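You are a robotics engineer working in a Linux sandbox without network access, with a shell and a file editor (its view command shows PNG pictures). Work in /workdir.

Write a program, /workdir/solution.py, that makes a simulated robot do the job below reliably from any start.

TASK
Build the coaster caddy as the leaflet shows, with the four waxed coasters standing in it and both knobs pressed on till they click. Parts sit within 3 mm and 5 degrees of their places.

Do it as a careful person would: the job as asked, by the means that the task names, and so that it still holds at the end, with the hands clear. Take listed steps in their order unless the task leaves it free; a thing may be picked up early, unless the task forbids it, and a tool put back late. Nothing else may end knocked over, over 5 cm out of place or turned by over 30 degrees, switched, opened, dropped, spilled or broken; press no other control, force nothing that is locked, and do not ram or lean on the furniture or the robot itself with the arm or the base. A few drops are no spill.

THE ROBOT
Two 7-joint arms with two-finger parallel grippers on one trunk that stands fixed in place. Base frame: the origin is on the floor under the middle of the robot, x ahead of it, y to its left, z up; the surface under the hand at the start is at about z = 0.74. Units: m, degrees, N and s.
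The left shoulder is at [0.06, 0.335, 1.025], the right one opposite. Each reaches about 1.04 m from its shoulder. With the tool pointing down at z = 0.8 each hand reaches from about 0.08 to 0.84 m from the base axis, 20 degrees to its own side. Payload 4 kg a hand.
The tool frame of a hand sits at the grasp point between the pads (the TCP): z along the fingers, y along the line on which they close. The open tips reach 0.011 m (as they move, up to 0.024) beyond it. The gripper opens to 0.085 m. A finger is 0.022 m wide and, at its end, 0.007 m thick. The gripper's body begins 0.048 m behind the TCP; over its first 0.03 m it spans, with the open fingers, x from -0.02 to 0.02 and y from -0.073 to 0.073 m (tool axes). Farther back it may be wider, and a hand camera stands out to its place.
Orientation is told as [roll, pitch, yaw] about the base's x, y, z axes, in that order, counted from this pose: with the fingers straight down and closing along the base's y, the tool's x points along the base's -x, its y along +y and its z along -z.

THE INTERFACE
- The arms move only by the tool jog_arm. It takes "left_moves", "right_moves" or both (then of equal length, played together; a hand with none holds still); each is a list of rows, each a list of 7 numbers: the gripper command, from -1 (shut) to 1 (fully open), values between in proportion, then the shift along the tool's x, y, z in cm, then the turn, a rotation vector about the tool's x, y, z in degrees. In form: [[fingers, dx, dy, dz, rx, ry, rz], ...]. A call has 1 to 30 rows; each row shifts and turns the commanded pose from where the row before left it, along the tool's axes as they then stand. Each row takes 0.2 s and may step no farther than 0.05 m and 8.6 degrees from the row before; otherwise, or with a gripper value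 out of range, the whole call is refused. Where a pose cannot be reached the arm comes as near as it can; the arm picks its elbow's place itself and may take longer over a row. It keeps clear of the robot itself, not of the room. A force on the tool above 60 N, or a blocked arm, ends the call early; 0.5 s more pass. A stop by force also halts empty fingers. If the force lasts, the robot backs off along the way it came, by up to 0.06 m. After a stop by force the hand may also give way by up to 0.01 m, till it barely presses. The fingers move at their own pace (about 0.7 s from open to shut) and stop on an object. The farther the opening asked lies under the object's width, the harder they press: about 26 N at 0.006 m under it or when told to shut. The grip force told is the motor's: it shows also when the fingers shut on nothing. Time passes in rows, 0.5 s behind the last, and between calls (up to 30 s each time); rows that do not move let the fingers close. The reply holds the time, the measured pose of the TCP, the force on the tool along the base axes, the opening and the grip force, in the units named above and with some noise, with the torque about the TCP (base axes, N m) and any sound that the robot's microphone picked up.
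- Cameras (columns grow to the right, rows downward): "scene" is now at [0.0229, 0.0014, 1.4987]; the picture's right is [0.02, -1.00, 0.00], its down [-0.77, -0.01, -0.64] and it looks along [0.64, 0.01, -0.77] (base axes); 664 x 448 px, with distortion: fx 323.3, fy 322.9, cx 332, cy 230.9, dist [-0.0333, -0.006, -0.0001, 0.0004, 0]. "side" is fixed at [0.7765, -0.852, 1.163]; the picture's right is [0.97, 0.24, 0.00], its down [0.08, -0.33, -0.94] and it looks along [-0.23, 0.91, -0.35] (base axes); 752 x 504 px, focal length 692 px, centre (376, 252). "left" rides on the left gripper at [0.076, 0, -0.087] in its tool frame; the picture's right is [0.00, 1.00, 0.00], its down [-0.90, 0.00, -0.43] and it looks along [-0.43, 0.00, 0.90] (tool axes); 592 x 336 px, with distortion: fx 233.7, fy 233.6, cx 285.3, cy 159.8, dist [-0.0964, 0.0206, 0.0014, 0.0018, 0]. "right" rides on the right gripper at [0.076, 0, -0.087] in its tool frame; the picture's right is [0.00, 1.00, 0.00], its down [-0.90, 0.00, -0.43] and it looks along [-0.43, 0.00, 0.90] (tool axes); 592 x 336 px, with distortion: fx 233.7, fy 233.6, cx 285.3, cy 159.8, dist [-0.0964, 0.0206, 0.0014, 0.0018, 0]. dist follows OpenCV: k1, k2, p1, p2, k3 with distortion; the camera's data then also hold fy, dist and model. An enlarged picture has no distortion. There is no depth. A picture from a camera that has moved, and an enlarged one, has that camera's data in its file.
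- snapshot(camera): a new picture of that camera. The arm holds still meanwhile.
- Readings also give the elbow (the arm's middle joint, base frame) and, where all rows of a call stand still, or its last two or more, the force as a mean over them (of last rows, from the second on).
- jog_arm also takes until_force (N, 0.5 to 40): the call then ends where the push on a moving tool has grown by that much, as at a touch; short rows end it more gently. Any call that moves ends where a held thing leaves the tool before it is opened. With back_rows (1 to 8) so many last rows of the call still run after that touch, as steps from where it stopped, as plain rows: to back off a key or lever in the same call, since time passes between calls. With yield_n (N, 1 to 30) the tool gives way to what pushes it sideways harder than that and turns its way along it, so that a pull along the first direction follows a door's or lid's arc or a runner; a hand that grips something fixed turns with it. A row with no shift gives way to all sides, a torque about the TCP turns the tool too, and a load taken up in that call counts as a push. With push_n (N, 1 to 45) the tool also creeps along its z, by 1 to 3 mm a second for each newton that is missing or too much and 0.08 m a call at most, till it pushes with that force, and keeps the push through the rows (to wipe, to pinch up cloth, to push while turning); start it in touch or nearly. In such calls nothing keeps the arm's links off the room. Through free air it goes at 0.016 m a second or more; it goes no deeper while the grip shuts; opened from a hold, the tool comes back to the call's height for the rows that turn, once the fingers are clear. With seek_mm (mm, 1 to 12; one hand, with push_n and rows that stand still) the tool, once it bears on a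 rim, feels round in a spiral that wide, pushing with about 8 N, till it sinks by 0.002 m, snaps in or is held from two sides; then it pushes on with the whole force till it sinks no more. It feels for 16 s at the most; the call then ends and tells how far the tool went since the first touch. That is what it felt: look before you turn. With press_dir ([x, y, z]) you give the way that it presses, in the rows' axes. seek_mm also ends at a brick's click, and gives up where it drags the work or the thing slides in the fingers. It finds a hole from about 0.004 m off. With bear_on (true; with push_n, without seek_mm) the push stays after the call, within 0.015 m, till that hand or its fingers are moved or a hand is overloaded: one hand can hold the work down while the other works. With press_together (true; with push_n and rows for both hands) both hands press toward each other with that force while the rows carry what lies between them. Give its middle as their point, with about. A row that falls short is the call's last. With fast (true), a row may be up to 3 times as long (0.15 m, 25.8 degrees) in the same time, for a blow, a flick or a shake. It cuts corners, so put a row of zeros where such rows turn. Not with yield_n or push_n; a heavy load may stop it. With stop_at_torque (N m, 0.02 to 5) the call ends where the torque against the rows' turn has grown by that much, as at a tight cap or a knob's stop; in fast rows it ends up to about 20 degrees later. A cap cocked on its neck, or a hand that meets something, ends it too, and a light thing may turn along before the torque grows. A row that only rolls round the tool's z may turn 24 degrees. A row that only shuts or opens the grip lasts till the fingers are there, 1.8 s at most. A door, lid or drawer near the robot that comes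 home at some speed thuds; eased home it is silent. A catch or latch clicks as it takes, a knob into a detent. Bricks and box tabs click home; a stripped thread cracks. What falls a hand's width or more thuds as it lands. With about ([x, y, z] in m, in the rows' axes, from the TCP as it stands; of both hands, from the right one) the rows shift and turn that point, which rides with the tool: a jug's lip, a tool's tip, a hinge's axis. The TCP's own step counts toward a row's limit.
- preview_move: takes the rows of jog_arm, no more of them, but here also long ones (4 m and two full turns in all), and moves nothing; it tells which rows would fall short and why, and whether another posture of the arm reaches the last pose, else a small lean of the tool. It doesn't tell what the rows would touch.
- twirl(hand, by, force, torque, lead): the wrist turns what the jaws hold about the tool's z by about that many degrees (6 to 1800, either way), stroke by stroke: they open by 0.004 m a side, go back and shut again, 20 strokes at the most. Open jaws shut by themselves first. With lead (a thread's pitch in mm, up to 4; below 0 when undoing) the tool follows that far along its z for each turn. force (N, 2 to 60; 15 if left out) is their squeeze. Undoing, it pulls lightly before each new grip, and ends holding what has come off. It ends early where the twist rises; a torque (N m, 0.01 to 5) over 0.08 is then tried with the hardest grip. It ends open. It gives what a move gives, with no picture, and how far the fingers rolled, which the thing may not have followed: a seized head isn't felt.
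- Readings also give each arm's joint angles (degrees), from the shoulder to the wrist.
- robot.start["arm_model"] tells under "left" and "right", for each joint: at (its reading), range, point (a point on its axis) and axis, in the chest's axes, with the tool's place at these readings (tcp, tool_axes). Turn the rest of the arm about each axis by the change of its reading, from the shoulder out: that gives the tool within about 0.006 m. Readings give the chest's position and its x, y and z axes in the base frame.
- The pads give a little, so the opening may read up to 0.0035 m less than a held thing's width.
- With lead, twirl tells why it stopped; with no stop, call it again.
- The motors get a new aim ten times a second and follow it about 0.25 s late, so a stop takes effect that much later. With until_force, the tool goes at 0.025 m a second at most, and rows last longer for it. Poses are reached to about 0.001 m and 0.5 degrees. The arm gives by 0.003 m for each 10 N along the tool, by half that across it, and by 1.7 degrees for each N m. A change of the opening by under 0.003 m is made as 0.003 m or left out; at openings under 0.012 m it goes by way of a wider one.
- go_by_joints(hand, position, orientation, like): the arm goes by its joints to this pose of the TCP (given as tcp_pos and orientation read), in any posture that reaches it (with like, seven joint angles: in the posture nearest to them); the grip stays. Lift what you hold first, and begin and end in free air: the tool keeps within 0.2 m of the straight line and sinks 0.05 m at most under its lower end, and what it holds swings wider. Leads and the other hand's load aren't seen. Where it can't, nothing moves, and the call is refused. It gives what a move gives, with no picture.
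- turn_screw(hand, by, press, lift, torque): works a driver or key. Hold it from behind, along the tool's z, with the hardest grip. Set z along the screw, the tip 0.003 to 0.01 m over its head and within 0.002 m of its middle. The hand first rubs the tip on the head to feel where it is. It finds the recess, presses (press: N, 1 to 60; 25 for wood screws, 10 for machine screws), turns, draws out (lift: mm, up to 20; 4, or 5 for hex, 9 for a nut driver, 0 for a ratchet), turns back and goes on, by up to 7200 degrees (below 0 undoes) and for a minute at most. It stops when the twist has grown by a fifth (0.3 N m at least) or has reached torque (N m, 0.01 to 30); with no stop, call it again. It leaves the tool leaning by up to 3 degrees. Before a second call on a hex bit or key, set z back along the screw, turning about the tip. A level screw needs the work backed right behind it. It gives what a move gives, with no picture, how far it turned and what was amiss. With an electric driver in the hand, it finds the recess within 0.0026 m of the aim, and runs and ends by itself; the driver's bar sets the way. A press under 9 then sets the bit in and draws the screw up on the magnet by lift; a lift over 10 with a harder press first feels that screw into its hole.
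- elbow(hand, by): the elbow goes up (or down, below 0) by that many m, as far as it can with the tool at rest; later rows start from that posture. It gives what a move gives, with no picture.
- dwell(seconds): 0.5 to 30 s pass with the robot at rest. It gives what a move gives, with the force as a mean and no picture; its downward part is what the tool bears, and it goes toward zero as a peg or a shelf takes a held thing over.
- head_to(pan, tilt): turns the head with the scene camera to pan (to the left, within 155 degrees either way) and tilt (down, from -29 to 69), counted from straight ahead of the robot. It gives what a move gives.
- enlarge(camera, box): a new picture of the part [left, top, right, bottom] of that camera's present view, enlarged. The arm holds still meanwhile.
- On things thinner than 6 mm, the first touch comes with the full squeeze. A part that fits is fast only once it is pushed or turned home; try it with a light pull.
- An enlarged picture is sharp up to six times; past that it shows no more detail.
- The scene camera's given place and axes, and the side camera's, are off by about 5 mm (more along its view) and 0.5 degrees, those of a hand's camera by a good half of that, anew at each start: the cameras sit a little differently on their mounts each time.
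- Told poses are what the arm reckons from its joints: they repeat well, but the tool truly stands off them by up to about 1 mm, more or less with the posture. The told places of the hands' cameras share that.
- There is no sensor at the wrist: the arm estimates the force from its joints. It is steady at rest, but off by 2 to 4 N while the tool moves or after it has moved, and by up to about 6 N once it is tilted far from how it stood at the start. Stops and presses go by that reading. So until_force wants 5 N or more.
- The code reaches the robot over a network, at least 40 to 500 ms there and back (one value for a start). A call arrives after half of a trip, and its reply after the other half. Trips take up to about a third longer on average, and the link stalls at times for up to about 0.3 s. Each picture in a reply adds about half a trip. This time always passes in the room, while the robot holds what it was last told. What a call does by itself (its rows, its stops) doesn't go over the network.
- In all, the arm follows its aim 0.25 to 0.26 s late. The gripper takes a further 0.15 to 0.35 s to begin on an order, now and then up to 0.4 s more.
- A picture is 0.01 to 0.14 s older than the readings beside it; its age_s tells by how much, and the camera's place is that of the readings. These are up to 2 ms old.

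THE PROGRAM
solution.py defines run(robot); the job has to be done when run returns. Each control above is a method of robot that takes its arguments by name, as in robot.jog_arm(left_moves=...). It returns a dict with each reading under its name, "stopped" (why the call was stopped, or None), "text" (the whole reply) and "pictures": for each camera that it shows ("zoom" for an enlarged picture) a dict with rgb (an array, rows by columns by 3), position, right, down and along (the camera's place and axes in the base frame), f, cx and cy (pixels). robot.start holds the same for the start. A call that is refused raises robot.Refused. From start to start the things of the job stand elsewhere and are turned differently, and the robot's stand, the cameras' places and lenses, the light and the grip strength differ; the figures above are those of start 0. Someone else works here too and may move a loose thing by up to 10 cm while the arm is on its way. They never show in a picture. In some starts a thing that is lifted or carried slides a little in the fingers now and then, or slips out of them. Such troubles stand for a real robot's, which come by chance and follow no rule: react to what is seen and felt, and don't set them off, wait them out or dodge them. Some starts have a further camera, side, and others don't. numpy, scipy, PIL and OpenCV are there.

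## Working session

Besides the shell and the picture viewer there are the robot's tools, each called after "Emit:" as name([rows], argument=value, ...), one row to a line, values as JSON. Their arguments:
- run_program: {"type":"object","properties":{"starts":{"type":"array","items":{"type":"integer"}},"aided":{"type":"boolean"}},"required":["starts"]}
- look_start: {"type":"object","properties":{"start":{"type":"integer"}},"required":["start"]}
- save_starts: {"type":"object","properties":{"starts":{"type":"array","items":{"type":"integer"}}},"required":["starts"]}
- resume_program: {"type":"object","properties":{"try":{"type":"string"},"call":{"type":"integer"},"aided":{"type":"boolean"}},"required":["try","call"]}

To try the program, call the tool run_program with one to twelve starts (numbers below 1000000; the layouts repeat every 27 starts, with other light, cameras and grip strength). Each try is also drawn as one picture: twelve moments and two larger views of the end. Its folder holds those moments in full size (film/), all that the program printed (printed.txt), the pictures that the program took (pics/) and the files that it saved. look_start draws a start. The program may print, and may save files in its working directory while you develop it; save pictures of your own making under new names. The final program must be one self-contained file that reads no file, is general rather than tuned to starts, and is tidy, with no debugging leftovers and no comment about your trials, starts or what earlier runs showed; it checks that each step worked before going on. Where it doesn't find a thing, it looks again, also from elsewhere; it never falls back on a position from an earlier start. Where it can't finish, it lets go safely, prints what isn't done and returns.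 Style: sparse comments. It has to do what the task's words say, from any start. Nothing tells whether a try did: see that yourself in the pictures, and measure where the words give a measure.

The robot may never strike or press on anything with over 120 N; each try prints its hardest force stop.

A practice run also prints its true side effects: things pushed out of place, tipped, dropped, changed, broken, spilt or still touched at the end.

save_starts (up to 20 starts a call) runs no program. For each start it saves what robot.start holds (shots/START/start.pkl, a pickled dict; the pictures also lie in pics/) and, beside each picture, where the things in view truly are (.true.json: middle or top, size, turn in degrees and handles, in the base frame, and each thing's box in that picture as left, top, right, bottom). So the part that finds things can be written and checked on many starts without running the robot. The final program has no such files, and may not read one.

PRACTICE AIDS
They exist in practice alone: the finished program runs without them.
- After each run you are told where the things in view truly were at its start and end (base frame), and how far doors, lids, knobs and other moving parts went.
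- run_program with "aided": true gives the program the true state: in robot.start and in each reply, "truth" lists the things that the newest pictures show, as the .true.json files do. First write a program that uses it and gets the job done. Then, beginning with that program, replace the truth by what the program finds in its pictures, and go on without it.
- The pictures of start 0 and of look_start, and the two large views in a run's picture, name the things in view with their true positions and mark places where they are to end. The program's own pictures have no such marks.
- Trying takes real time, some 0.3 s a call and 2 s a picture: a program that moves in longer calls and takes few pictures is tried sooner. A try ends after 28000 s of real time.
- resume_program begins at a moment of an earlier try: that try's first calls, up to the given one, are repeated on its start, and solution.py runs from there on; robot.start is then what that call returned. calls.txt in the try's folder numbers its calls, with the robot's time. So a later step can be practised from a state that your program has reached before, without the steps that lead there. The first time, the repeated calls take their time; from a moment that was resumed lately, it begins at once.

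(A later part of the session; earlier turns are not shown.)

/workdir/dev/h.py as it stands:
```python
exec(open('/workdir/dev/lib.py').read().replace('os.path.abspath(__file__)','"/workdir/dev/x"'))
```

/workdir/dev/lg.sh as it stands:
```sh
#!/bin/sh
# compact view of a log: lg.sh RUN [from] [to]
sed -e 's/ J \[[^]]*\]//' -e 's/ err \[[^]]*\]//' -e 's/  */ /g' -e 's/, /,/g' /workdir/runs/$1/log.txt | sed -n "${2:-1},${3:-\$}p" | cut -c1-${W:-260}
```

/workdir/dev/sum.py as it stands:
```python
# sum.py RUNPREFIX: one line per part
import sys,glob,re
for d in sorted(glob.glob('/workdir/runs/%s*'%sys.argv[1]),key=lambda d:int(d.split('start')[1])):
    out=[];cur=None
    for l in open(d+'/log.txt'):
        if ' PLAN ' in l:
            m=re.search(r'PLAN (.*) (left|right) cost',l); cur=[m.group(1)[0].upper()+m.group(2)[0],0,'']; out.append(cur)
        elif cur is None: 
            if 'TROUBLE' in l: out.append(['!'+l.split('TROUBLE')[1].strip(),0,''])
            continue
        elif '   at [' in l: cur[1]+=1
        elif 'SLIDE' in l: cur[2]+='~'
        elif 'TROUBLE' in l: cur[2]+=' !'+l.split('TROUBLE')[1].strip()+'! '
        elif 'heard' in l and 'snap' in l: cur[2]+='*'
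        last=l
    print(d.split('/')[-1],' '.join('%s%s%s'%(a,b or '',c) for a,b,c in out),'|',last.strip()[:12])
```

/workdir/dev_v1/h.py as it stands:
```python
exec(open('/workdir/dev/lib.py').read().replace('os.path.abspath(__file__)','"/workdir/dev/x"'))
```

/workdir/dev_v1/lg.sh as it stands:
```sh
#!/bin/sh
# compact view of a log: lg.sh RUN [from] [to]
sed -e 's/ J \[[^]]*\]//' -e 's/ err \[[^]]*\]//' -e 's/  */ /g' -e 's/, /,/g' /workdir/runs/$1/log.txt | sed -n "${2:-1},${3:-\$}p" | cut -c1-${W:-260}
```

```bash
cd /workdir && n=$(grep -n "PLAN coaster" runs/022_start58/log.txt | head -1 | cut -d: -f1); W=200 dev/lg.sh 022_start58 $n $((n+190)) | grep -v "snapshot\|true caddy\|preview" | sed -e "s/{'until_force': \([0-9]*\)}/u\1/" -e 's/STOP stopped in row \([0-9]*\) ([a-z ]*): F/S\1/' -e 's/ w 0.0[0-9]*//' | awk '/ at \[/{printf " %s %s %s %s %s\n",$3,$4,$5,$6,$7; next} {printf "\n%s",$0}' | grep -v '^$' | cut -c1-170 | head -120
```

```text
 219 PLAN coaster right cost 2.19 part (532.5 110.4 745.0 | [0. 0. 0.2]) grip (-43.2 0.0 102.6 | [ 0. -20. 0.]) rock 0 seat (39.0 0.0 -14.0 | [ 0. 0. -90.]) 2
 220 #109 t245 r 6 [0.5841,-0.0896,0.9762] [0.0,1.4,-89.3] F [-0.3,0.1,-0.9] 
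 221 #110 t248 r 14 [0.4901,0.1095,0.9772] [0.6,-19.9,-0.1] F [0.8,-0.7,-0.8] 
 222 fit check_base sup 0.70 n 769 chg [-0.12 1.1 -1.26 0.17 0.24 0. ] (530.4 -87.6 758.7 | [0.2 0.2 0. ])
 222 fit check_part sup 0.90 n 93 chg [ 1.38 1.58 0.21 0.04 0.01 -0.33] (533.9 112.0 745.2 | [ 0. 0. -0.3])
 222 fit check_part sup 0.67 n 24 chg [-0.49 -1.96 -0.23 0.01 -0.02 0. ] (500.4 54.1 739.8 | [ 0. -0. 0.])
 223 #113 t251 r 4 [0.4905,0.1114,0.9773] [0.4,-19.9,-0.2] F [0.2,-0.4,-0.5] 
 225 #114 t256 r 26 u10 [0.4911,0.1119,0.8469] [-0.1,-19.9,0.0] F [0.9,-0.2,-0.3] 
 227 #115 t258 r 2 [0.4912,0.1118,0.8479] [-0.1,-19.9,0.0] F [0.8,0.1,-0.6] 
 230 #116 t264 r 27 [0.357,-0.0556,0.9068] [0.0,-19.9,-0.4] F [0.3,-0.2,-1.8] 
 232 #117 t267 r 12 [0.4775,-0.0637,0.9182] [2.0,-20.1,0.4] F [-0.2,0.5,-1.5] 
 233 #118 t268 r 3 u9 [0.4874,-0.0528,0.9184] [2.0,-20.1,0.5] F [-0.4,-0.2,-0.7] 
 236 SLIDE [ 0.51 -0.19 -6.24 -0.03 -0.49 -0.01]
 236 fit check_base sup 0.77 n 729 chg [-0.64 -0.26 -1.58 0.37 0.51 0.47] (529.7 -87.8 758.4 | [0.4 0.5 0.5])
 236 HELD true-believed [-0.4 -0.5 3.9] tilt 92
 237 #121 t272 r 7 u7 [0.487,-0.0536,0.9097] [2.1,-19.3,1.0] F [1.4,-0.3,-0.9]  [0.33 0.09] h 54.2 
 240 #122 t275 r 19 u7 [0.4867,-0.0531,0.9008] [2.2,-19.3,0.9] F [0.9,1.2,-0.5] S12 [0.05 0.73] h 45.3 
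 241 #123 t277 r 11 u7 [0.4854,-0.0534,0.9007] [2.1,-19.3,0.9] F [0.5,1.1,0.3] S6 [-1.26 0.26] h 45.2 
 243 #124 t280 r 12 u7 [0.4891,-0.0529,0.8718] [2.1,-19.3,0.9] F [1.3,0.0,-1.0]  [2.45 0.66] h 16.3 
 245 #125 t282 r 14 u7 [0.4893,-0.0529,0.8662] [2.2,-19.6,0.8] F [0.8,0.6,-1.6] S11 [3.23 0.77] h 10.9 
 246 #126 t285 r 12 u7 [0.489,-0.0534,0.8642] [2.3,-19.9,0.6] F [-0.2,-0.5,-1.4] S9 [3.5 0.33] h 9.1 
 248 #127 t287 r 10 u7 [0.4884,-0.0532,0.8534] [2.4,-19.4,0.6] F [0.2,0.7,0.2]  [1.96 0.77] h -2.0 
 249 #128 t288 r 2 [0.4884,-0.0532,0.8534] [2.4,-19.4,0.6] F [0.0,0.9,0.9] 
 250 #129 t291 r 9 [0.4883,-0.0534,0.9238] [2.4,-19.4,0.6] F [0.9,0.4,-0.8] 
 251 #130 t292 r 2 [0.4886,-0.0526,0.9238] [2.4,-19.4,0.6] F [1.1,0.7,-0.7] 
 252 fit check_base sup 0.75 n 830 chg [ 1.98 1.35 -1.47 0.24 0.29 -0.21] (531.7 -86.5 758.5 | [ 0.2 0.3 -0.2])
 252 fit confirm sup 0.94 n 77 chg [-0. -0.1 -1.17 0.19 -0.07 0.01] (530.7 -47.6 744.8 | [ 0.2 -0.1 1.4])
 252 true waxed coaster [37.5 0.8 33. ] yaw -90.4 tilt 90
 252 STATE at call 132
 255 PLAN coaster right cost 4.06 part (532.3 156.4 745.0 | [0. 0. 0.2]) grip (-43.2 0.0 102.6 | [ 0. -20. 0.]) rock 0 seat (13.0 0.0 -14.0 | [ 0. 0. -90.]) 2
 256 #134 t296 r 2 [0.4884,-0.0527,0.9577] [2.4,-19.4,0.6] F [-0.1,0.2,-1.3] 
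 257 #135 t298 r 7 [0.489,0.1567,0.9565] [-0.3,-20.0,0.3] F [1.3,-0.1,-0.5] 
 258 fit check_base sup 0.68 n 580 chg [ 0.77 0.15 -0.97 0.12 0.1 -0.15] (532.5 -86.3 759.0 | [ 0.1 0.1 -0.2])
 258 fit check_part sup 0.99 n 93 chg [ 1.41 1.27 0.03 0.03 0.04 -0.31] (533.7 157.7 745.0 | [ 0. 0. -0.3])
 258 fit check_part sup 0.62 n 26 chg [-1.67 1.4 -0.24 -0.01 -0. -0. ] (498.7 55.5 739.8 | [-0. -0. 0.])
 259 #138 t300 r 4 [0.4905,0.1578,0.9564] [-0.3,-20.0,0.3] F [0.2,-0.3,-0.4] 
 261 #139 t305 r 22 u10 [0.4896,0.1576,0.8478] [0.1,-20.0,-0.1] F [-0.2,0.6,0.3] 
 262 #140 t307 r 2 [0.4899,0.1577,0.8477] [0.1,-20.0,-0.1] F [-0.1,0.9,-0.5] 
 266 #141 t313 r 27 [0.3466,-0.0506,0.8827] [0.1,-20.0,-0.1] F [0.0,1.2,-0.3] 
 268 #142 t316 r 14 [0.4788,-0.0874,0.9182] [1.9,-20.0,0.6] F [0.9,1.1,-0.6] 
 269 #143 t318 r 3 u9 [0.4881,-0.078,0.9189] [2.4,-20.0,0.5] F [0.2,1.5,-0.9] 
 271 held [-0. 0.08 0. -0.08 0. 0.1 ]
 271 fit check_base sup 0.75 n 761 chg [-0.69 -0.27 -1.36 0.2 0.38 0.04] (531.8 -86.6 758.6 | [0.2 0.4 0. ])
 271 HELD true-believed [ 1.1 -1.3 -0.9] tilt 92
 272 #146 t321 r 7 u7 [0.4895,-0.0769,0.9032] [2.4,-20.1,0.5] F [0.1,0.2,0.1]  [1.98 1.81] h 54.7 
 274 #147 t324 r 17 u7 [0.4893,-0.0763,0.898] [2.4,-20.3,0.5] F [-0.2,0.6,-0.5] S11 [2.16 2.41] h 49.6 
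 276 #148 t327 r 15 u7 [0.4881,-0.0773,0.891] [2.5,-20.1,0.6] F [-0.3,1.4,-0.2] S11 [0.57 1.71] h 42.5 
 279 #149 t330 r 11 u7 [0.4892,-0.0763,0.868] [2.1,-20.8,0.7] F [-2.4,0.9,4.0]  [2.93 1.97] h 20.0 
 280 #150 t332 r 6 u7 [0.4887,-0.0767,0.8672] [2.0,-20.8,0.6] F [-0.4,0.2,3.3]  [2.43 1.31] h 19.2 
 281 #151 t333 r 5 u7 [0.4884,-0.077,0.8667] [2.0,-20.7,0.6] F [-0.9,0.6,1.9]  [1.95 1.02] h 18.6 
 283 #152 t335 r 5 u7 [0.4886,-0.0776,0.8667] [2.0,-20.7,0.6] F [-0.9,-0.3,2.0]  [2.13 0.41] h 18.6 
 284 #153 t336 r 5 u7 [0.4882,-0.0776,0.8666] [2.1,-20.6,0.7] F [-1.6,-0.3,1.4]  [1.55 0.7 ] h 18.4
 287 #154 t338 r 5 u7 [0.4882,-0.0775,0.8664] [2.0,-20.6,0.6] F [-2.0,-0.4,1.2]  [1.56 0.52] h 18.2 
 289 #155 t339 r 5 u7 [0.4887,-0.0775,0.8664] [2.1,-20.6,0.6] F [-2.5,-0.4,2.5]  [2.06 0.71] h 18.2 
 291 #156 t341 r 5 u7 [0.4885,-0.0775,0.8663] [2.0,-20.6,0.6] F [-1.7,0.1,1.9]  [1.86 0.52] h 18.1 
 293 #157 t342 r 5 u7 [0.4882,-0.0775,0.8662] [2.0,-20.6,0.6] F [-1.6,0.1,1.4]  [1.56 0.52] h 18.0 
 296 #158 t344 r 5 u7 [0.4884,-0.0775,0.8663] [2.1,-20.5,0.6] F [-1.9,0.5,1.3]  [1.58 0.72] h 18.1 
 299 #159 t345 r 5 u7 [0.4895,-0.0773,0.8662] [2.1,-20.6,0.7] F [-0.7,0.5,1.1]  [2.86 0.97] h 18.0 
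 301 #160 t347 r 5 u7 [0.4879,-0.0773,0.866] [2.0,-20.4,0.6] F [-0.1,0.4,0.8]  [0.91 0.74] h 17.7 
 305 #161 t350 r 15 u7 [0.489,-0.0773,0.8557] [2.2,-20.6,0.4] F [0.0,-0.3,0.7] S13 [2.37 0.94] h 7.5 
 309 #162 t353 r 11 u7 [0.4892,-0.0761,0.8514] [2.2,-21.0,0.3] F [0.9,-0.5,5.7]  [3.32 2.04] h 3.6 
 311 #163 t355 r 2 [0.4891,-0.076,0.8514] [2.2,-21.1,0.4] F [1.4,0.1,-0.7] 
 313 #164 t357 r 9 [0.4901,-0.0775,0.9172] [2.3,-20.2,0.3] F [0.4,0.2,-1.3] 
 314 #165 t359 r 2 [0.4901,-0.0765,0.9172] [2.3,-20.1,0.3] F [0.8,0.3,-1.0] 
 315 fit check_base sup 0.34 n 823 chg [ 0.18 0.71 0.2 0.29 -0.04 0.29] (532.0 -85.9 760.2 | [ 0.3 -0. 0.3])
 316 fit check_base sup 0.71 n 767 chg [-0.12 -0.25 -1.54 0.17 0.13 0.91] (555.7 -84.9 758.5 | [0.2 0.1 0.9])
 316 fit confirm sup 0.40 n 78 chg [-0.08 0.29 2.21 -0.25 -0.53 0.62] (555.5 -71.6 748.3 | [-0.3 -0.5 2.8])
 316 true waxed coaster [12.1 6.2 57. ] yaw -90.2 tilt 90
 316 true waxed coaster [37.9 -0.8 33. ] yaw -90.2 tilt 90
 316 STATE at call 167
 318 PLAN coaster right cost 4.12 part (532.1 202.4 745.0 | [0. 0. 0.2]) grip (-43.2 0.0 102.6 | [ 0. -20. 0.]) rock 0 seat (-13.0 0.0 -14.0 | [ 0. 0. -90.]) 2
 319 #169 t362 r 1 [0.4901,-0.0766,0.9172] [2.3,-20.1,0.3] F [0.9,0.3,-1.1] 
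 321 #170 t364 r 8 [0.4875,0.2025,0.9068] [-0.3,-19.6,0.4] F [0.8,0.6,-0.6] 
 322 fit check_base sup 0.75 n 389 chg [ 1.72 0.26 -1.64 -0.25 -0.13 -0.22] (557.4 -84.6 758.4 | [-0.3 -0.1 -0.2])
 322 fit check_part sup 0.99 n 93 chg [ 1.97 1.22 0.06 0.05 0.08 -0.12] (534.1 203.7 745.1 | [ 0. 0.1 -0.1])
 322 fit check_part sup 0.54 n 26 chg [ 0.52 0.93 -0.2 0. -0.01 0. ] (499.2 56.5 739.8 | [ 0. -0. 0.])
 323 #173 t367 r 4 [0.4902,0.2042,0.9073] [-0.1,-19.7,0.4] F [0.4,0.3,-1.0] 
 324 #174 t370 r 12 u10 [0.491,0.2037,0.8461] [-0.1,-19.7,0.5] F [-0.1,1.3,0.4] 
 325 #175 t371 r 2 [0.4909,0.2037,0.8471] [-0.2,-20.2,0.5] F [-0.1,0.9,0.3] 
 329 #176 t377 r 27 [0.3718,-0.0079,0.8712] [0.0,-19.8,0.4] F [0.4,1.0,-1.3] 
 331 #177 t382 r 20 [0.5056,-0.1132,0.9175] [2.1,-20.1,1.1] F [-0.2,0.7,-0.8] 
 333 #178 t383 r 3 u9 [0.5141,-0.1024,0.9175] [2.1,-20.2,1.1] F [1.1,0.8,-0.6] 
 335 held [ 0. 0.39 0. 0.03 -0. 0.08]
 336 fit check_base sup 0.78 n 778 chg [-1.82 -0.16 -1.5 0.19 0.13 0.41] (555.6 -84.8 758.5 | [0.2 0.1 0.4])
 336 HELD true-believed [ 0.8 -1.2 -0. ] tilt 92
 337 #181 t387 r 8 u7 [0.5154,-0.101,0.9014] [2.1,-20.1,1.7] F [0.5,0.4,-0.1]  [2.26 2.38] h 53.3 
 339 #182 t390 r 16 u7 [0.5167,-0.1003,0.8953] [2.2,-20.5,1.7] F [1.2,0.8,-1.0] S11 [4.3 3.21] h 47.5 
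 341 #183 t392 r 13 u7 [0.5153,-0.1009,0.8919] [2.2,-20.8,1.6] F [1.6,0.0,-1.4] S9 [3.41 2.59] h 44.3 
 342 #184 t394 r 12 u7 [0.5139,-0.1012,0.8877] [2.3,-20.5,1.5] F [1.6,0.1,-1.6] S8 [1.48 2.47] h 39.9 
 344 #185 t396 r 11 u7 [0.515,-0.1012,0.8841] [2.3,-20.8,1.4] F [0.9,1.4,-1.5] S7 [3.11 2.34] h 36.6 
 345 #186 t398 r 9 u7 [0.5142,-0.1009,0.8845] [2.4,-20.3,1.9] F [0.6,1.2,-0.8] S6 [1.4 3.26] h 36.6 
 347 #187 t400 r 10 u7 [0.5178,-0.1009,0.8829] [2.4,-20.5,1.7] F [0.1,0.9,-0.8] S8 [5.37 2.95] h 35.1 
 349 #188 t402 r 11 u7 [0.5121,-0.101,0.8789] [2.3,-20.8,1.6] F [0.5,1.1,1.4] S9 [0.21 2.81] h 31.4 
 352 #189 t405 r 9 u7 [0.512,-0.1007,0.8675] [2.4,-21.0,1.6] F [-2.7,-0.2,5.0]  [0.48 3.31] h 20.1 
 354 #190 t406 r 6 u7 [0.5119,-0.1013,0.8674] [2.4,-21.0,1.5] F [-1.9,0.3,4.8]  [0.36 2.63] h 20.0 
 355 #191 t408 r 6 u7 [0.5121,-0.1011,0.8669] [2.4,-21.0,1.5] F [-2.2,-0.5,5.0]  [0.57 2.82] h 19.5 
 357 #192 t410 r 6 u7 [0.5121,-0.101,0.8667] [2.4,-21.0,1.6] F [-1.8,-0.2,3.8]  [0.56 3. ] h 19.3
 358 #193 t412 r 6 u7 [0.512,-0.1013,0.8666] [2.4,-20.9,1.6] F [-1.5,0.0,2.2]  [0.27 2.71] h 19.1 
 360 #194 t413 r 5 u7 [0.5119,-0.1011,0.8665] [2.4,-20.9,1.6] F [-2.6,0.0,2.1]  [0.18 2.91] h 19.0 
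 361 #195 t415 r 5 u7 [0.5124,-0.1008,0.8666] [2.4,-20.9,1.6] F [-2.8,-0.6,3.2]  [0.7 3.19] h 19.1 
 363 #196 t416 r 5 u7 [0.5121,-0.1007,0.8665] [2.4,-20.9,1.6] F [-2.6,-0.7,3.4]  [0.4 3.3] h 19.0 
 364 #197 t418 r 5 u7 [0.5119,-0.1011,0.8662] [2.4,-20.9,1.6] F [-1.2,-0.9,3.4]  [0.18 2.91] h 18.7 
 365 #198 t420 r 5 u7 [0.512,-0.101,0.8663] [2.4,-20.8,1.6] F [-1.8,0.9,4.0]  [0.11 3.01] h 18.8 
 367 #199 t421 r 5 u7 [0.5119,-0.1006,0.8659] [2.4,-20.9,1.5] F [-1.3,-1.0,3.8]  [0.21 3.34] h 18.4 
 368 #200 t423 r 5 u7 [0.5121,-0.1005,0.8658] [2.4,-20.9,1.6] F [-1.8,-0.8,3.1]  [0.41 3.5 ] h 18.3
 370 #201 t424 r 5 u7 [0.512,-0.1002,0.8654] [2.4,-20.9,1.5] F [-1.6,-0.8,3.8]  [0.33 3.73] h 17.9 
 373 #202 t427 r 15 u7 [0.5109,-0.1003,0.8547] [2.5,-20.9,1.6] F [-0.4,0.0,1.4] S13 [-0.78 3.95] h 7.2 
 375 #203 t429 r 9 u7 [0.5122,-0.1001,0.8547] [2.0,-20.8,1.6] F [-0.7,0.8,0.5] S6 [0.35 3.13] h 7.1 
 377 #204 t431 r 9 u7 [0.5127,-0.1001,0.8544] [2.0,-20.9,1.5] F [-0.8,-0.4,0.2] S6 [1.03 3.03] h 6.9 
 378 #205 t433 r 8 u7 [0.5125,-0.1008,0.8546] [2.1,-20.8,1.3] F [0.7,0.6,0.4] S6 [0.64 2.38] h 7.0 
 380 #206 t435 r 8 u7 [0.5124,-0.1006,0.8546] [2.0,-20.7,1.8] F [0.3,-0.8,0.7] S6 [0.34 2.78] h 7.0 
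 381 #207 t436 r 8 u7 [0.5123,-0.1013,0.8546] [2.0,-20.6,1.8] F [-0.2,0.8,0.4] S6 [0.03 2.09] h 6.9 
 383 #208 t438 r 8 u7 [0.5129,-0.1012,0.8544] [2.1,-20.9,1.7] F [-0.6,0.5,0.6] S6 [1.17 2.27] h 6.9 
 384 #209 t440 r 8 u7 [0.5122,-0.1022,0.8548] [2.1,-20.4,1.7] F [-0.1,0.2,1.1] S6 [-0.46 1.31] h 6.9 
 386 #210 t442 r 8 u7 [0.5135,-0.102,0.8515] [2.2,-20.9,1.6] F [-0.2,0.3,0.9] S8 [1.75 1.56] h 4.0 
 387 #211 t443 r 2 [0.5137,-0.1019,0.8507] [2.2,-20.4,1.6] F [0.3,-0.1,0.2] 
 389 #212 t446 r 9 [0.5137,-0.102,0.9214] [2.3,-20.4,1.5] F [1.3,0.1,-1.9] 
```

```bash
cd /workdir && for r in 57 62 63 64; do echo == $r; n=$(grep -n "TROUBLE" runs/022_start$r/log.txt | head -1 | cut -d: -f1); W=900 dev/lg.sh 022_start$r $((n-8)) $((n+9)) | grep -v "snapshot\|fit check" | awk '/FINAL/{gsub(/\(.caddy[^)]*\),?/,""); print substr($0,1,330); next} {print substr($0,1,260)}'; done
```

```text
== 57
 367 #188 t432 l 19 [0.4904,0.2986,0.9088] [0.0,-20.1,-0.2] F [1.7,-0.9,1.9] w 0.0852 
 371 #191 t436 l 4 [0.4915,0.2986,0.9086] [0.0,-20.1,-0.2] F [1.5,0.0,1.1] w 0.0316 
 372 #192 t439 l 13 {'until_force': 10} [0.491,0.2979,0.8475] [0.0,-20.1,-0.7] F [-2.7,-1.3,-1.1] w 0.0316 
 373 #193 t440 l 2 [0.4916,0.2981,0.8481] [0.0,-20.1,-0.7] F [-2.7,-2.2,-0.9] w 0.0152 
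 376 #194 t444 l 27 [0.4986,0.2527,0.8906] [-11.5,-14.4,32.2] F [-1.4,-1.8,1.0] w 0.0 STOP stopped in row 12 (left hand): the held thing left the tool; the commanded pose is now the measured one
 376 TROUBLE the coaster slipped out
 377 FINAL left [('waxed coaster',[0.527,0.234,0.766],18.0,180),('waxed coaster',[0.54,-0.04,0.8],-79.0,90),('waxed coaster',[0.515,-0.046,0.793],-79.0,90),('waxed coaster',[0.489,-0.05,0.8],-79.0,90),('coaster caddy leaflet',[0.744,-0.008,0.873],-90.0,0)]
 378 FINAL right [('waxed coaster',[0.527,0.234,0.766],18.0,180),('waxed coaster',[0.54,-0.04,0.8],-79.0,90),('waxed coaster',[0.515,-0.046,0.793],-79.0,90),('waxed coaster',[0.489,-0.05,0.8],-79.0,90),('coaster caddy leaflet',[0.744,-0.008,0.873],-90.0,0)]
 379 FINAL scene [('waxed coaster',[0.527,0.234,0.766],18.0,180),('waxed coaster',[0.54,-0.04,0.8],-79.0,90),('waxed coaster',[0.515,-0.046,0.793],-79.0,90),('waxed coaster',[0.489,-0.05,0.8],-79.0,90),('coaster caddy leaflet',[0.744,-0.008,0.873],-90.0,0)]
 379 end
== 62
 326 #176 t401 l 4 [0.3921,0.1496,0.9827] [0.1,-19.9,-0.1] F [-0.9,0.6,-1.2] w 0.0311 
 329 #177 t408 l 27 {'until_force': 10} [0.3906,0.1497,0.8527] [0.2,-19.9,-0.1] F [0.1,0.1,0.3] w 0.0311 
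 329 #178 t409 l 1 {'until_force': 10} [0.3903,0.1498,0.8483] [0.1,-19.9,-0.1] F [-1.0,1.3,-1.3] w 0.0311 
 330 #179 t410 l 2 [0.3904,0.1498,0.8484] [0.2,-19.9,0.0] F [-0.9,1.3,-1.2] w 0.0152 
 333 #180 t415 l 27 [0.4177,0.023,0.8821] [2.3,-20.1,24.0] F [-2.2,1.7,-2.0] w 0.0 STOP stopped in row 20 (left hand): the held thing left the tool; the commanded pose is now the measured one
 333 TROUBLE the coaster slipped out
 334 FINAL left [('waxed coaster',[0.45,0.077,0.807],25.0,89),('waxed coaster',[0.407,-0.18,0.793],25.0,90),('waxed coaster',[0.396,-0.158,0.793],25.0,90),('waxed coaster',[0.385,-0.134,0.793],25.0,90),('coaster caddy leaflet',[0.64,-0.114,0.873],-93.0,0)]
 335 FINAL right [('waxed coaster',[0.45,0.076,0.807],25.0,90),('waxed coaster',[0.407,-0.18,0.793],25.0,90),('waxed coaster',[0.396,-0.158,0.793],25.0,90),('waxed coaster',[0.385,-0.134,0.793],25.0,90),('coaster caddy leaflet',[0.64,-0.114,0.873],-93.0,0)]
 336 FINAL scene [('waxed coaster',[0.45,0.076,0.806],25.0,90),('waxed coaster',[0.407,-0.18,0.793],25.0,90),('waxed coaster',[0.396,-0.158,0.793],25.0,90),('waxed coaster',[0.385,-0.134,0.793],25.0,90),('coaster caddy leaflet',[0.64,-0.114,0.873],-93.0,0)]
 336 end
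== 63
 258 #138 t290 r 11 [0.4919,0.148,0.9576] [0.1,-19.9,-0.5] F [-0.1,0.6,0.0] w 0.0851 
 260 #141 t294 r 4 [0.4912,0.1534,0.9571] [0.0,-19.9,-0.7] F [1.3,-0.7,-0.8] w 0.0307 
 262 #142 t299 r 23 {'until_force': 10} [0.4925,0.1524,0.8477] [0.0,-19.9,-0.2] F [-0.4,1.3,-0.9] w 0.0307 
 263 #143 t300 r 2 [0.4925,0.1524,0.8476] [0.0,-19.9,-0.2] F [-0.4,1.4,-0.9] w 0.0147 
 265 #144 t304 r 26 [0.5013,0.0831,0.9148] [-1.0,-15.6,-41.0] F [0.9,0.1,-0.8] w 0.0 STOP stopped in row 14 (right hand): the held thing left the tool; the commanded pose is now the measured one
 265 TROUBLE the coaster slipped out
 266 FINAL left [('waxed coaster',[0.535,0.199,0.792],0.0,90),('waxed coaster',[0.522,0.1,0.806],-21.0,90),('waxed coaster',[0.517,-0.099,0.793],-73.0,90),('waxed coaster',[0.492,-0.107,0.793],-72.0,90),('coaster caddy leaflet',[0.746,-0.106,0.873],-90.0,0)]
 267 FINAL right [('waxed coaster',[0.535,0.199,0.792],0.0,90),('waxed coaster',[0.522,0.1,0.806],-21.0,90),('waxed coaster',[0.517,-0.099,0.793],-73.0,90),('waxed coaster',[0.492,-0.107,0.793],-72.0,90),('coaster caddy leaflet',[0.746,-0.106,0.873],-90.0,0)]
 268 FINAL scene [('waxed coaster',[0.535,0.199,0.792],0.0,90),('waxed coaster',[0.522,0.1,0.806],-21.0,90),('waxed coaster',[0.517,-0.099,0.793],-73.0,90),('waxed coaster',[0.492,-0.107,0.793],-72.0,90),('coaster caddy leaflet',[0.746,-0.106,0.873],-90.0,0)]
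 268 end
== 64
 224 #119 t266 r 6 [0.491,0.2066,0.9566] [-0.3,-19.9,0.0] F [-1.6,-1.5,0.8] w 0.0847 
 227 #122 t269 r 4 [0.4915,0.2076,0.9565] [0.3,-19.9,-0.2] F [-2.0,-0.9,1.6] w 0.0307 
 229 #123 t274 r 22 {'until_force': 10} [0.4912,0.2077,0.846] [-0.2,-19.9,0.0] F [-0.9,-0.2,0.7] w 0.0307 
 230 #124 t275 r 2 [0.4914,0.208,0.8468] [-0.2,-19.9,0.0] F [-1.0,-0.8,1.9] w 0.0148 
 232 #125 t278 r 27 [0.4663,0.1555,0.8792] [-0.1,-20.1,0.0] F [-1.6,-1.3,-0.1] w 0.0 STOP stopped in row 11 (right hand): the held thing left the tool; the commanded pose is now the measured one
 232 TROUBLE the coaster slipped out
 233 FINAL left [('waxed coaster',[0.535,0.299,0.792],0.0,90),('waxed coaster',[0.535,0.253,0.792],0.0,90),('waxed coaster',[0.533,0.192,0.807],0.0,90),('waxed coaster',[0.536,0.023,0.793],14.0,90),('coaster caddy leaflet',[0.75,0.017,0.873],-91.0,0)]
 234 FINAL right [('waxed coaster',[0.535,0.299,0.792],0.0,90),('waxed coaster',[0.535,0.253,0.792],0.0,90),('waxed coaster',[0.533,0.192,0.806],0.0,90),('waxed coaster',[0.536,0.023,0.793],14.0,90),('coaster caddy leaflet',[0.75,0.017,0.873],-91.0,0)]
 235 FINAL scene [('waxed coaster',[0.535,0.299,0.792],0.0,90),('waxed coaster',[0.535,0.253,0.792],0.0,90),('waxed coaster',[0.533,0.192,0.806],0.0,90),('waxed coaster',[0.536,0.023,0.793],14.0,90),('coaster caddy leaflet',[0.75,0.017,0.873],-91.0,0)]
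 235 end
```

```bash
cd /workdir && grep -l "left the tool" runs/*/log.txt; ls runs | awk -F_ '{print $1}' | uniq -c | tr '\n' ' '; echo; for b in 018 019 020 021; do python3 dev/sum.py $b; done; grep -h "SLIDE" runs/022*/log.txt | sed 's/  */ /g' | head -40
```

```text
runs/020_start4/log.txt
runs/022_start57/log.txt
runs/022_start62/log.txt
runs/022_start63/log.txt
runs/022_start64/log.txt
      1 003       1 004       1 005       1 006       1 007       1 008       1 009       2 010      12 011       1 012       1 013       1 014       1 015       1 016       2 017       1 018       1 019       6 020       1 021      12 022 
018_start3 Rr !end of trials!  | 376 end
019_start3 Rr !end of trials!  | 355 end
020_start4 Er Er !the end piece slipped out!  | 84 end
020_start6 Er Er !no end piece was found!  | 52 end
020_start7 Er Er Rr Rr Cr Cr Cr Cr Hr Kr* Kr* | 628 end
020_start8 Er Er !the end piece didn't go home!  | 173 end
020_start9 Er Er !no end piece was found!  | 58 end
020_start10 Er Er Rr Rr Cr Cr !the coaster didn't go home!  | 362 end
021_start7 Cr !done!  | 337 end
 297 SLIDE [ 1.34 0.58 -1.61 0.28 0.55 -0.06]
 192 SLIDE [-1.08 0.07 -2.53 0.02 -0.64 -0.08]
 236 SLIDE [ 0.51 -0.19 -6.24 -0.03 -0.49 -0.01]
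 96 SLIDE [-2.48 -0.47 -3.82 -0.21 1.39 -0.08]
 300 SLIDE [-0.19 0.03 -4.53 -0.01 0.72 0.07]
 424 SLIDE [ 0.13 -0.67 -2.95 -0. -0.01 0. ]
 470 SLIDE [ 0.12 0.36 -3.46 -0. -0.03 0. ]
 171 SLIDE [ 0.83 -0.06 -3.24 0.01 -0.11 0.12]
 93 SLIDE [-0.11 0.03 -9.11 0.02 0.53 -0.03]
 378 SLIDE [-0.08 0.08 -4.04 -0.05 -0.69 -0.09]
 422 SLIDE [-0.45 0.79 -4.21 -0.03 0.05 -0. ]
 465 SLIDE [ 1.87 -1.18 -3.65 -0.01 0.01 0. ]
 503 SLIDE [-0.84 -1.41 -2.89 -0. -0. 0. ]
```

```bash
cd /workdir && ls runs/022_start57 runs/022_start57/pics | head -80 | tr '\n' ' '; cat dev/mont.py; cat dev/view.py
```

```text
runs/022_start57: calls.txt film film.png log.txt p005.pkl p010.pkl p017.pkl p024.pkl p029.pkl p036.pkl p043.pkl p048.pkl p056.pkl p071.pkl p076.pkl p085.pkl p104.pkl p109.pkl p116.pkl p140.pkl p145.pkl p152.pkl p160.pkl p165.pkl p173.pkl p183.pkl p190.pkl pics printed.txt s005.pkl s024.pkl s043.pkl s071.pkl s104.pkl s140.pkl s160.pkl s183.pkl solution.py  runs/022_start57/pics: 000_left.json 000_left.png 000_right.json 000_right.png 000_scene.json 000_scene.png 000_side.json 000_side.png 005_scene.json 005_scene.png 006_zoom.json 006_zoom.png 013_right.json 013_right.png 022_right.json 022_right.png 032_right.json 032_right.png 038_right.json 038_right.png 047_right.json 047_right.png 057_right.json 057_right.png 063_right.json 063_right.png 073_right.json 073_right.png 092_right.json 092_right.png 098_right.json 098_right.png 109_right.json 109_right.png 132_right.json 132_right.png 137_right.json 137_right.png 146_right.json import sys,glob
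from PIL import Image, ImageDraw
def mont(files,out,cols=3,scale=1.0):
    ims=[Image.open(f).convert('RGB') for f in files]
    w=int(max(i.width for i in ims)*scale);h=int(max(i.height for i in ims)*scale)
    W=Image.new('RGB',(w*cols,h*((len(ims)+cols-1)//cols)))
    for k,(f,i) in enumerate(zip(files,ims)):
        i=i.resize((int(i.width*scale),int(i.height*scale)),Image.LANCZOS)
        ImageDraw.Draw(i).text((3,3),f.split('/')[-1],fill=(255,255,0))
        W.paste(i,((k%cols)*w,(k//cols)*h))
    W.save(out)
if __name__=='__main__':
    mont(sys.argv[4:],sys.argv[1],int(sys.argv[2]),float(sys.argv[3]))
# view.py RUN N [N...]: pictures with the believed world drawn in
exec(open('/workdir/dev/h.py').read())
def load(run,n):
    st=pickle.load(open(f'/workdir/runs/{run}/p{n:03d}.pkl','rb'))
    hand=total(finger_shape(w).moved(T) for s,T,w in st['hand'] if s==st['tag'])
    return st,Picture(st['data'],st['T'],hand)
def shapes_of(st):
    sh=[]
    if st['base'] is not None: sh.append((SHAPES['base']+total(SHAPES[n].moved(T) for n,T in st['fitted'])).moved(st['base']))
    sh.append(total(SHAPES[n].moved(T) for n,T,_ in st['loose'])+total(SHAPES[n].moved(T) for n,T in st['fixed'].items()))
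    if st['held']:
        T=[T for s,T,w in st['hand'] if s==st['held'][0]][0]; sh.append(SHAPES[st['held'][1]].moved(T@st['held'][2]))
    return sh
if __name__=='__main__':
    ims=[]; k=float(os.environ.get('K',2))
    for n in sys.argv[2:]:
        st,p=load(sys.argv[1],int(n)); ims.append(draw(p,[] if os.environ.get('RAW') else shapes_of(st),k=k))
    save('/workdir/tmp/o.png',ims,int(os.environ.get('C',1)))
```

```bash
cd /workdir && python3 dev/mont.py tmp/o.png 2 1.3 $(ls runs/022_start57/pics/*_left.png | tail -1) $(ls runs/022_start57/pics/*_scene.png | tail -1) $(ls runs/022_start62/pics/*_left.png | tail -1) $(ls runs/022_start62/pics/*_scene.png | tail -1); cat dev/h.py
```

```text
exec(open('/workdir/dev/lib.py').read().replace('os.path.abspath(__file__)','"/workdir/dev/x"'))
```

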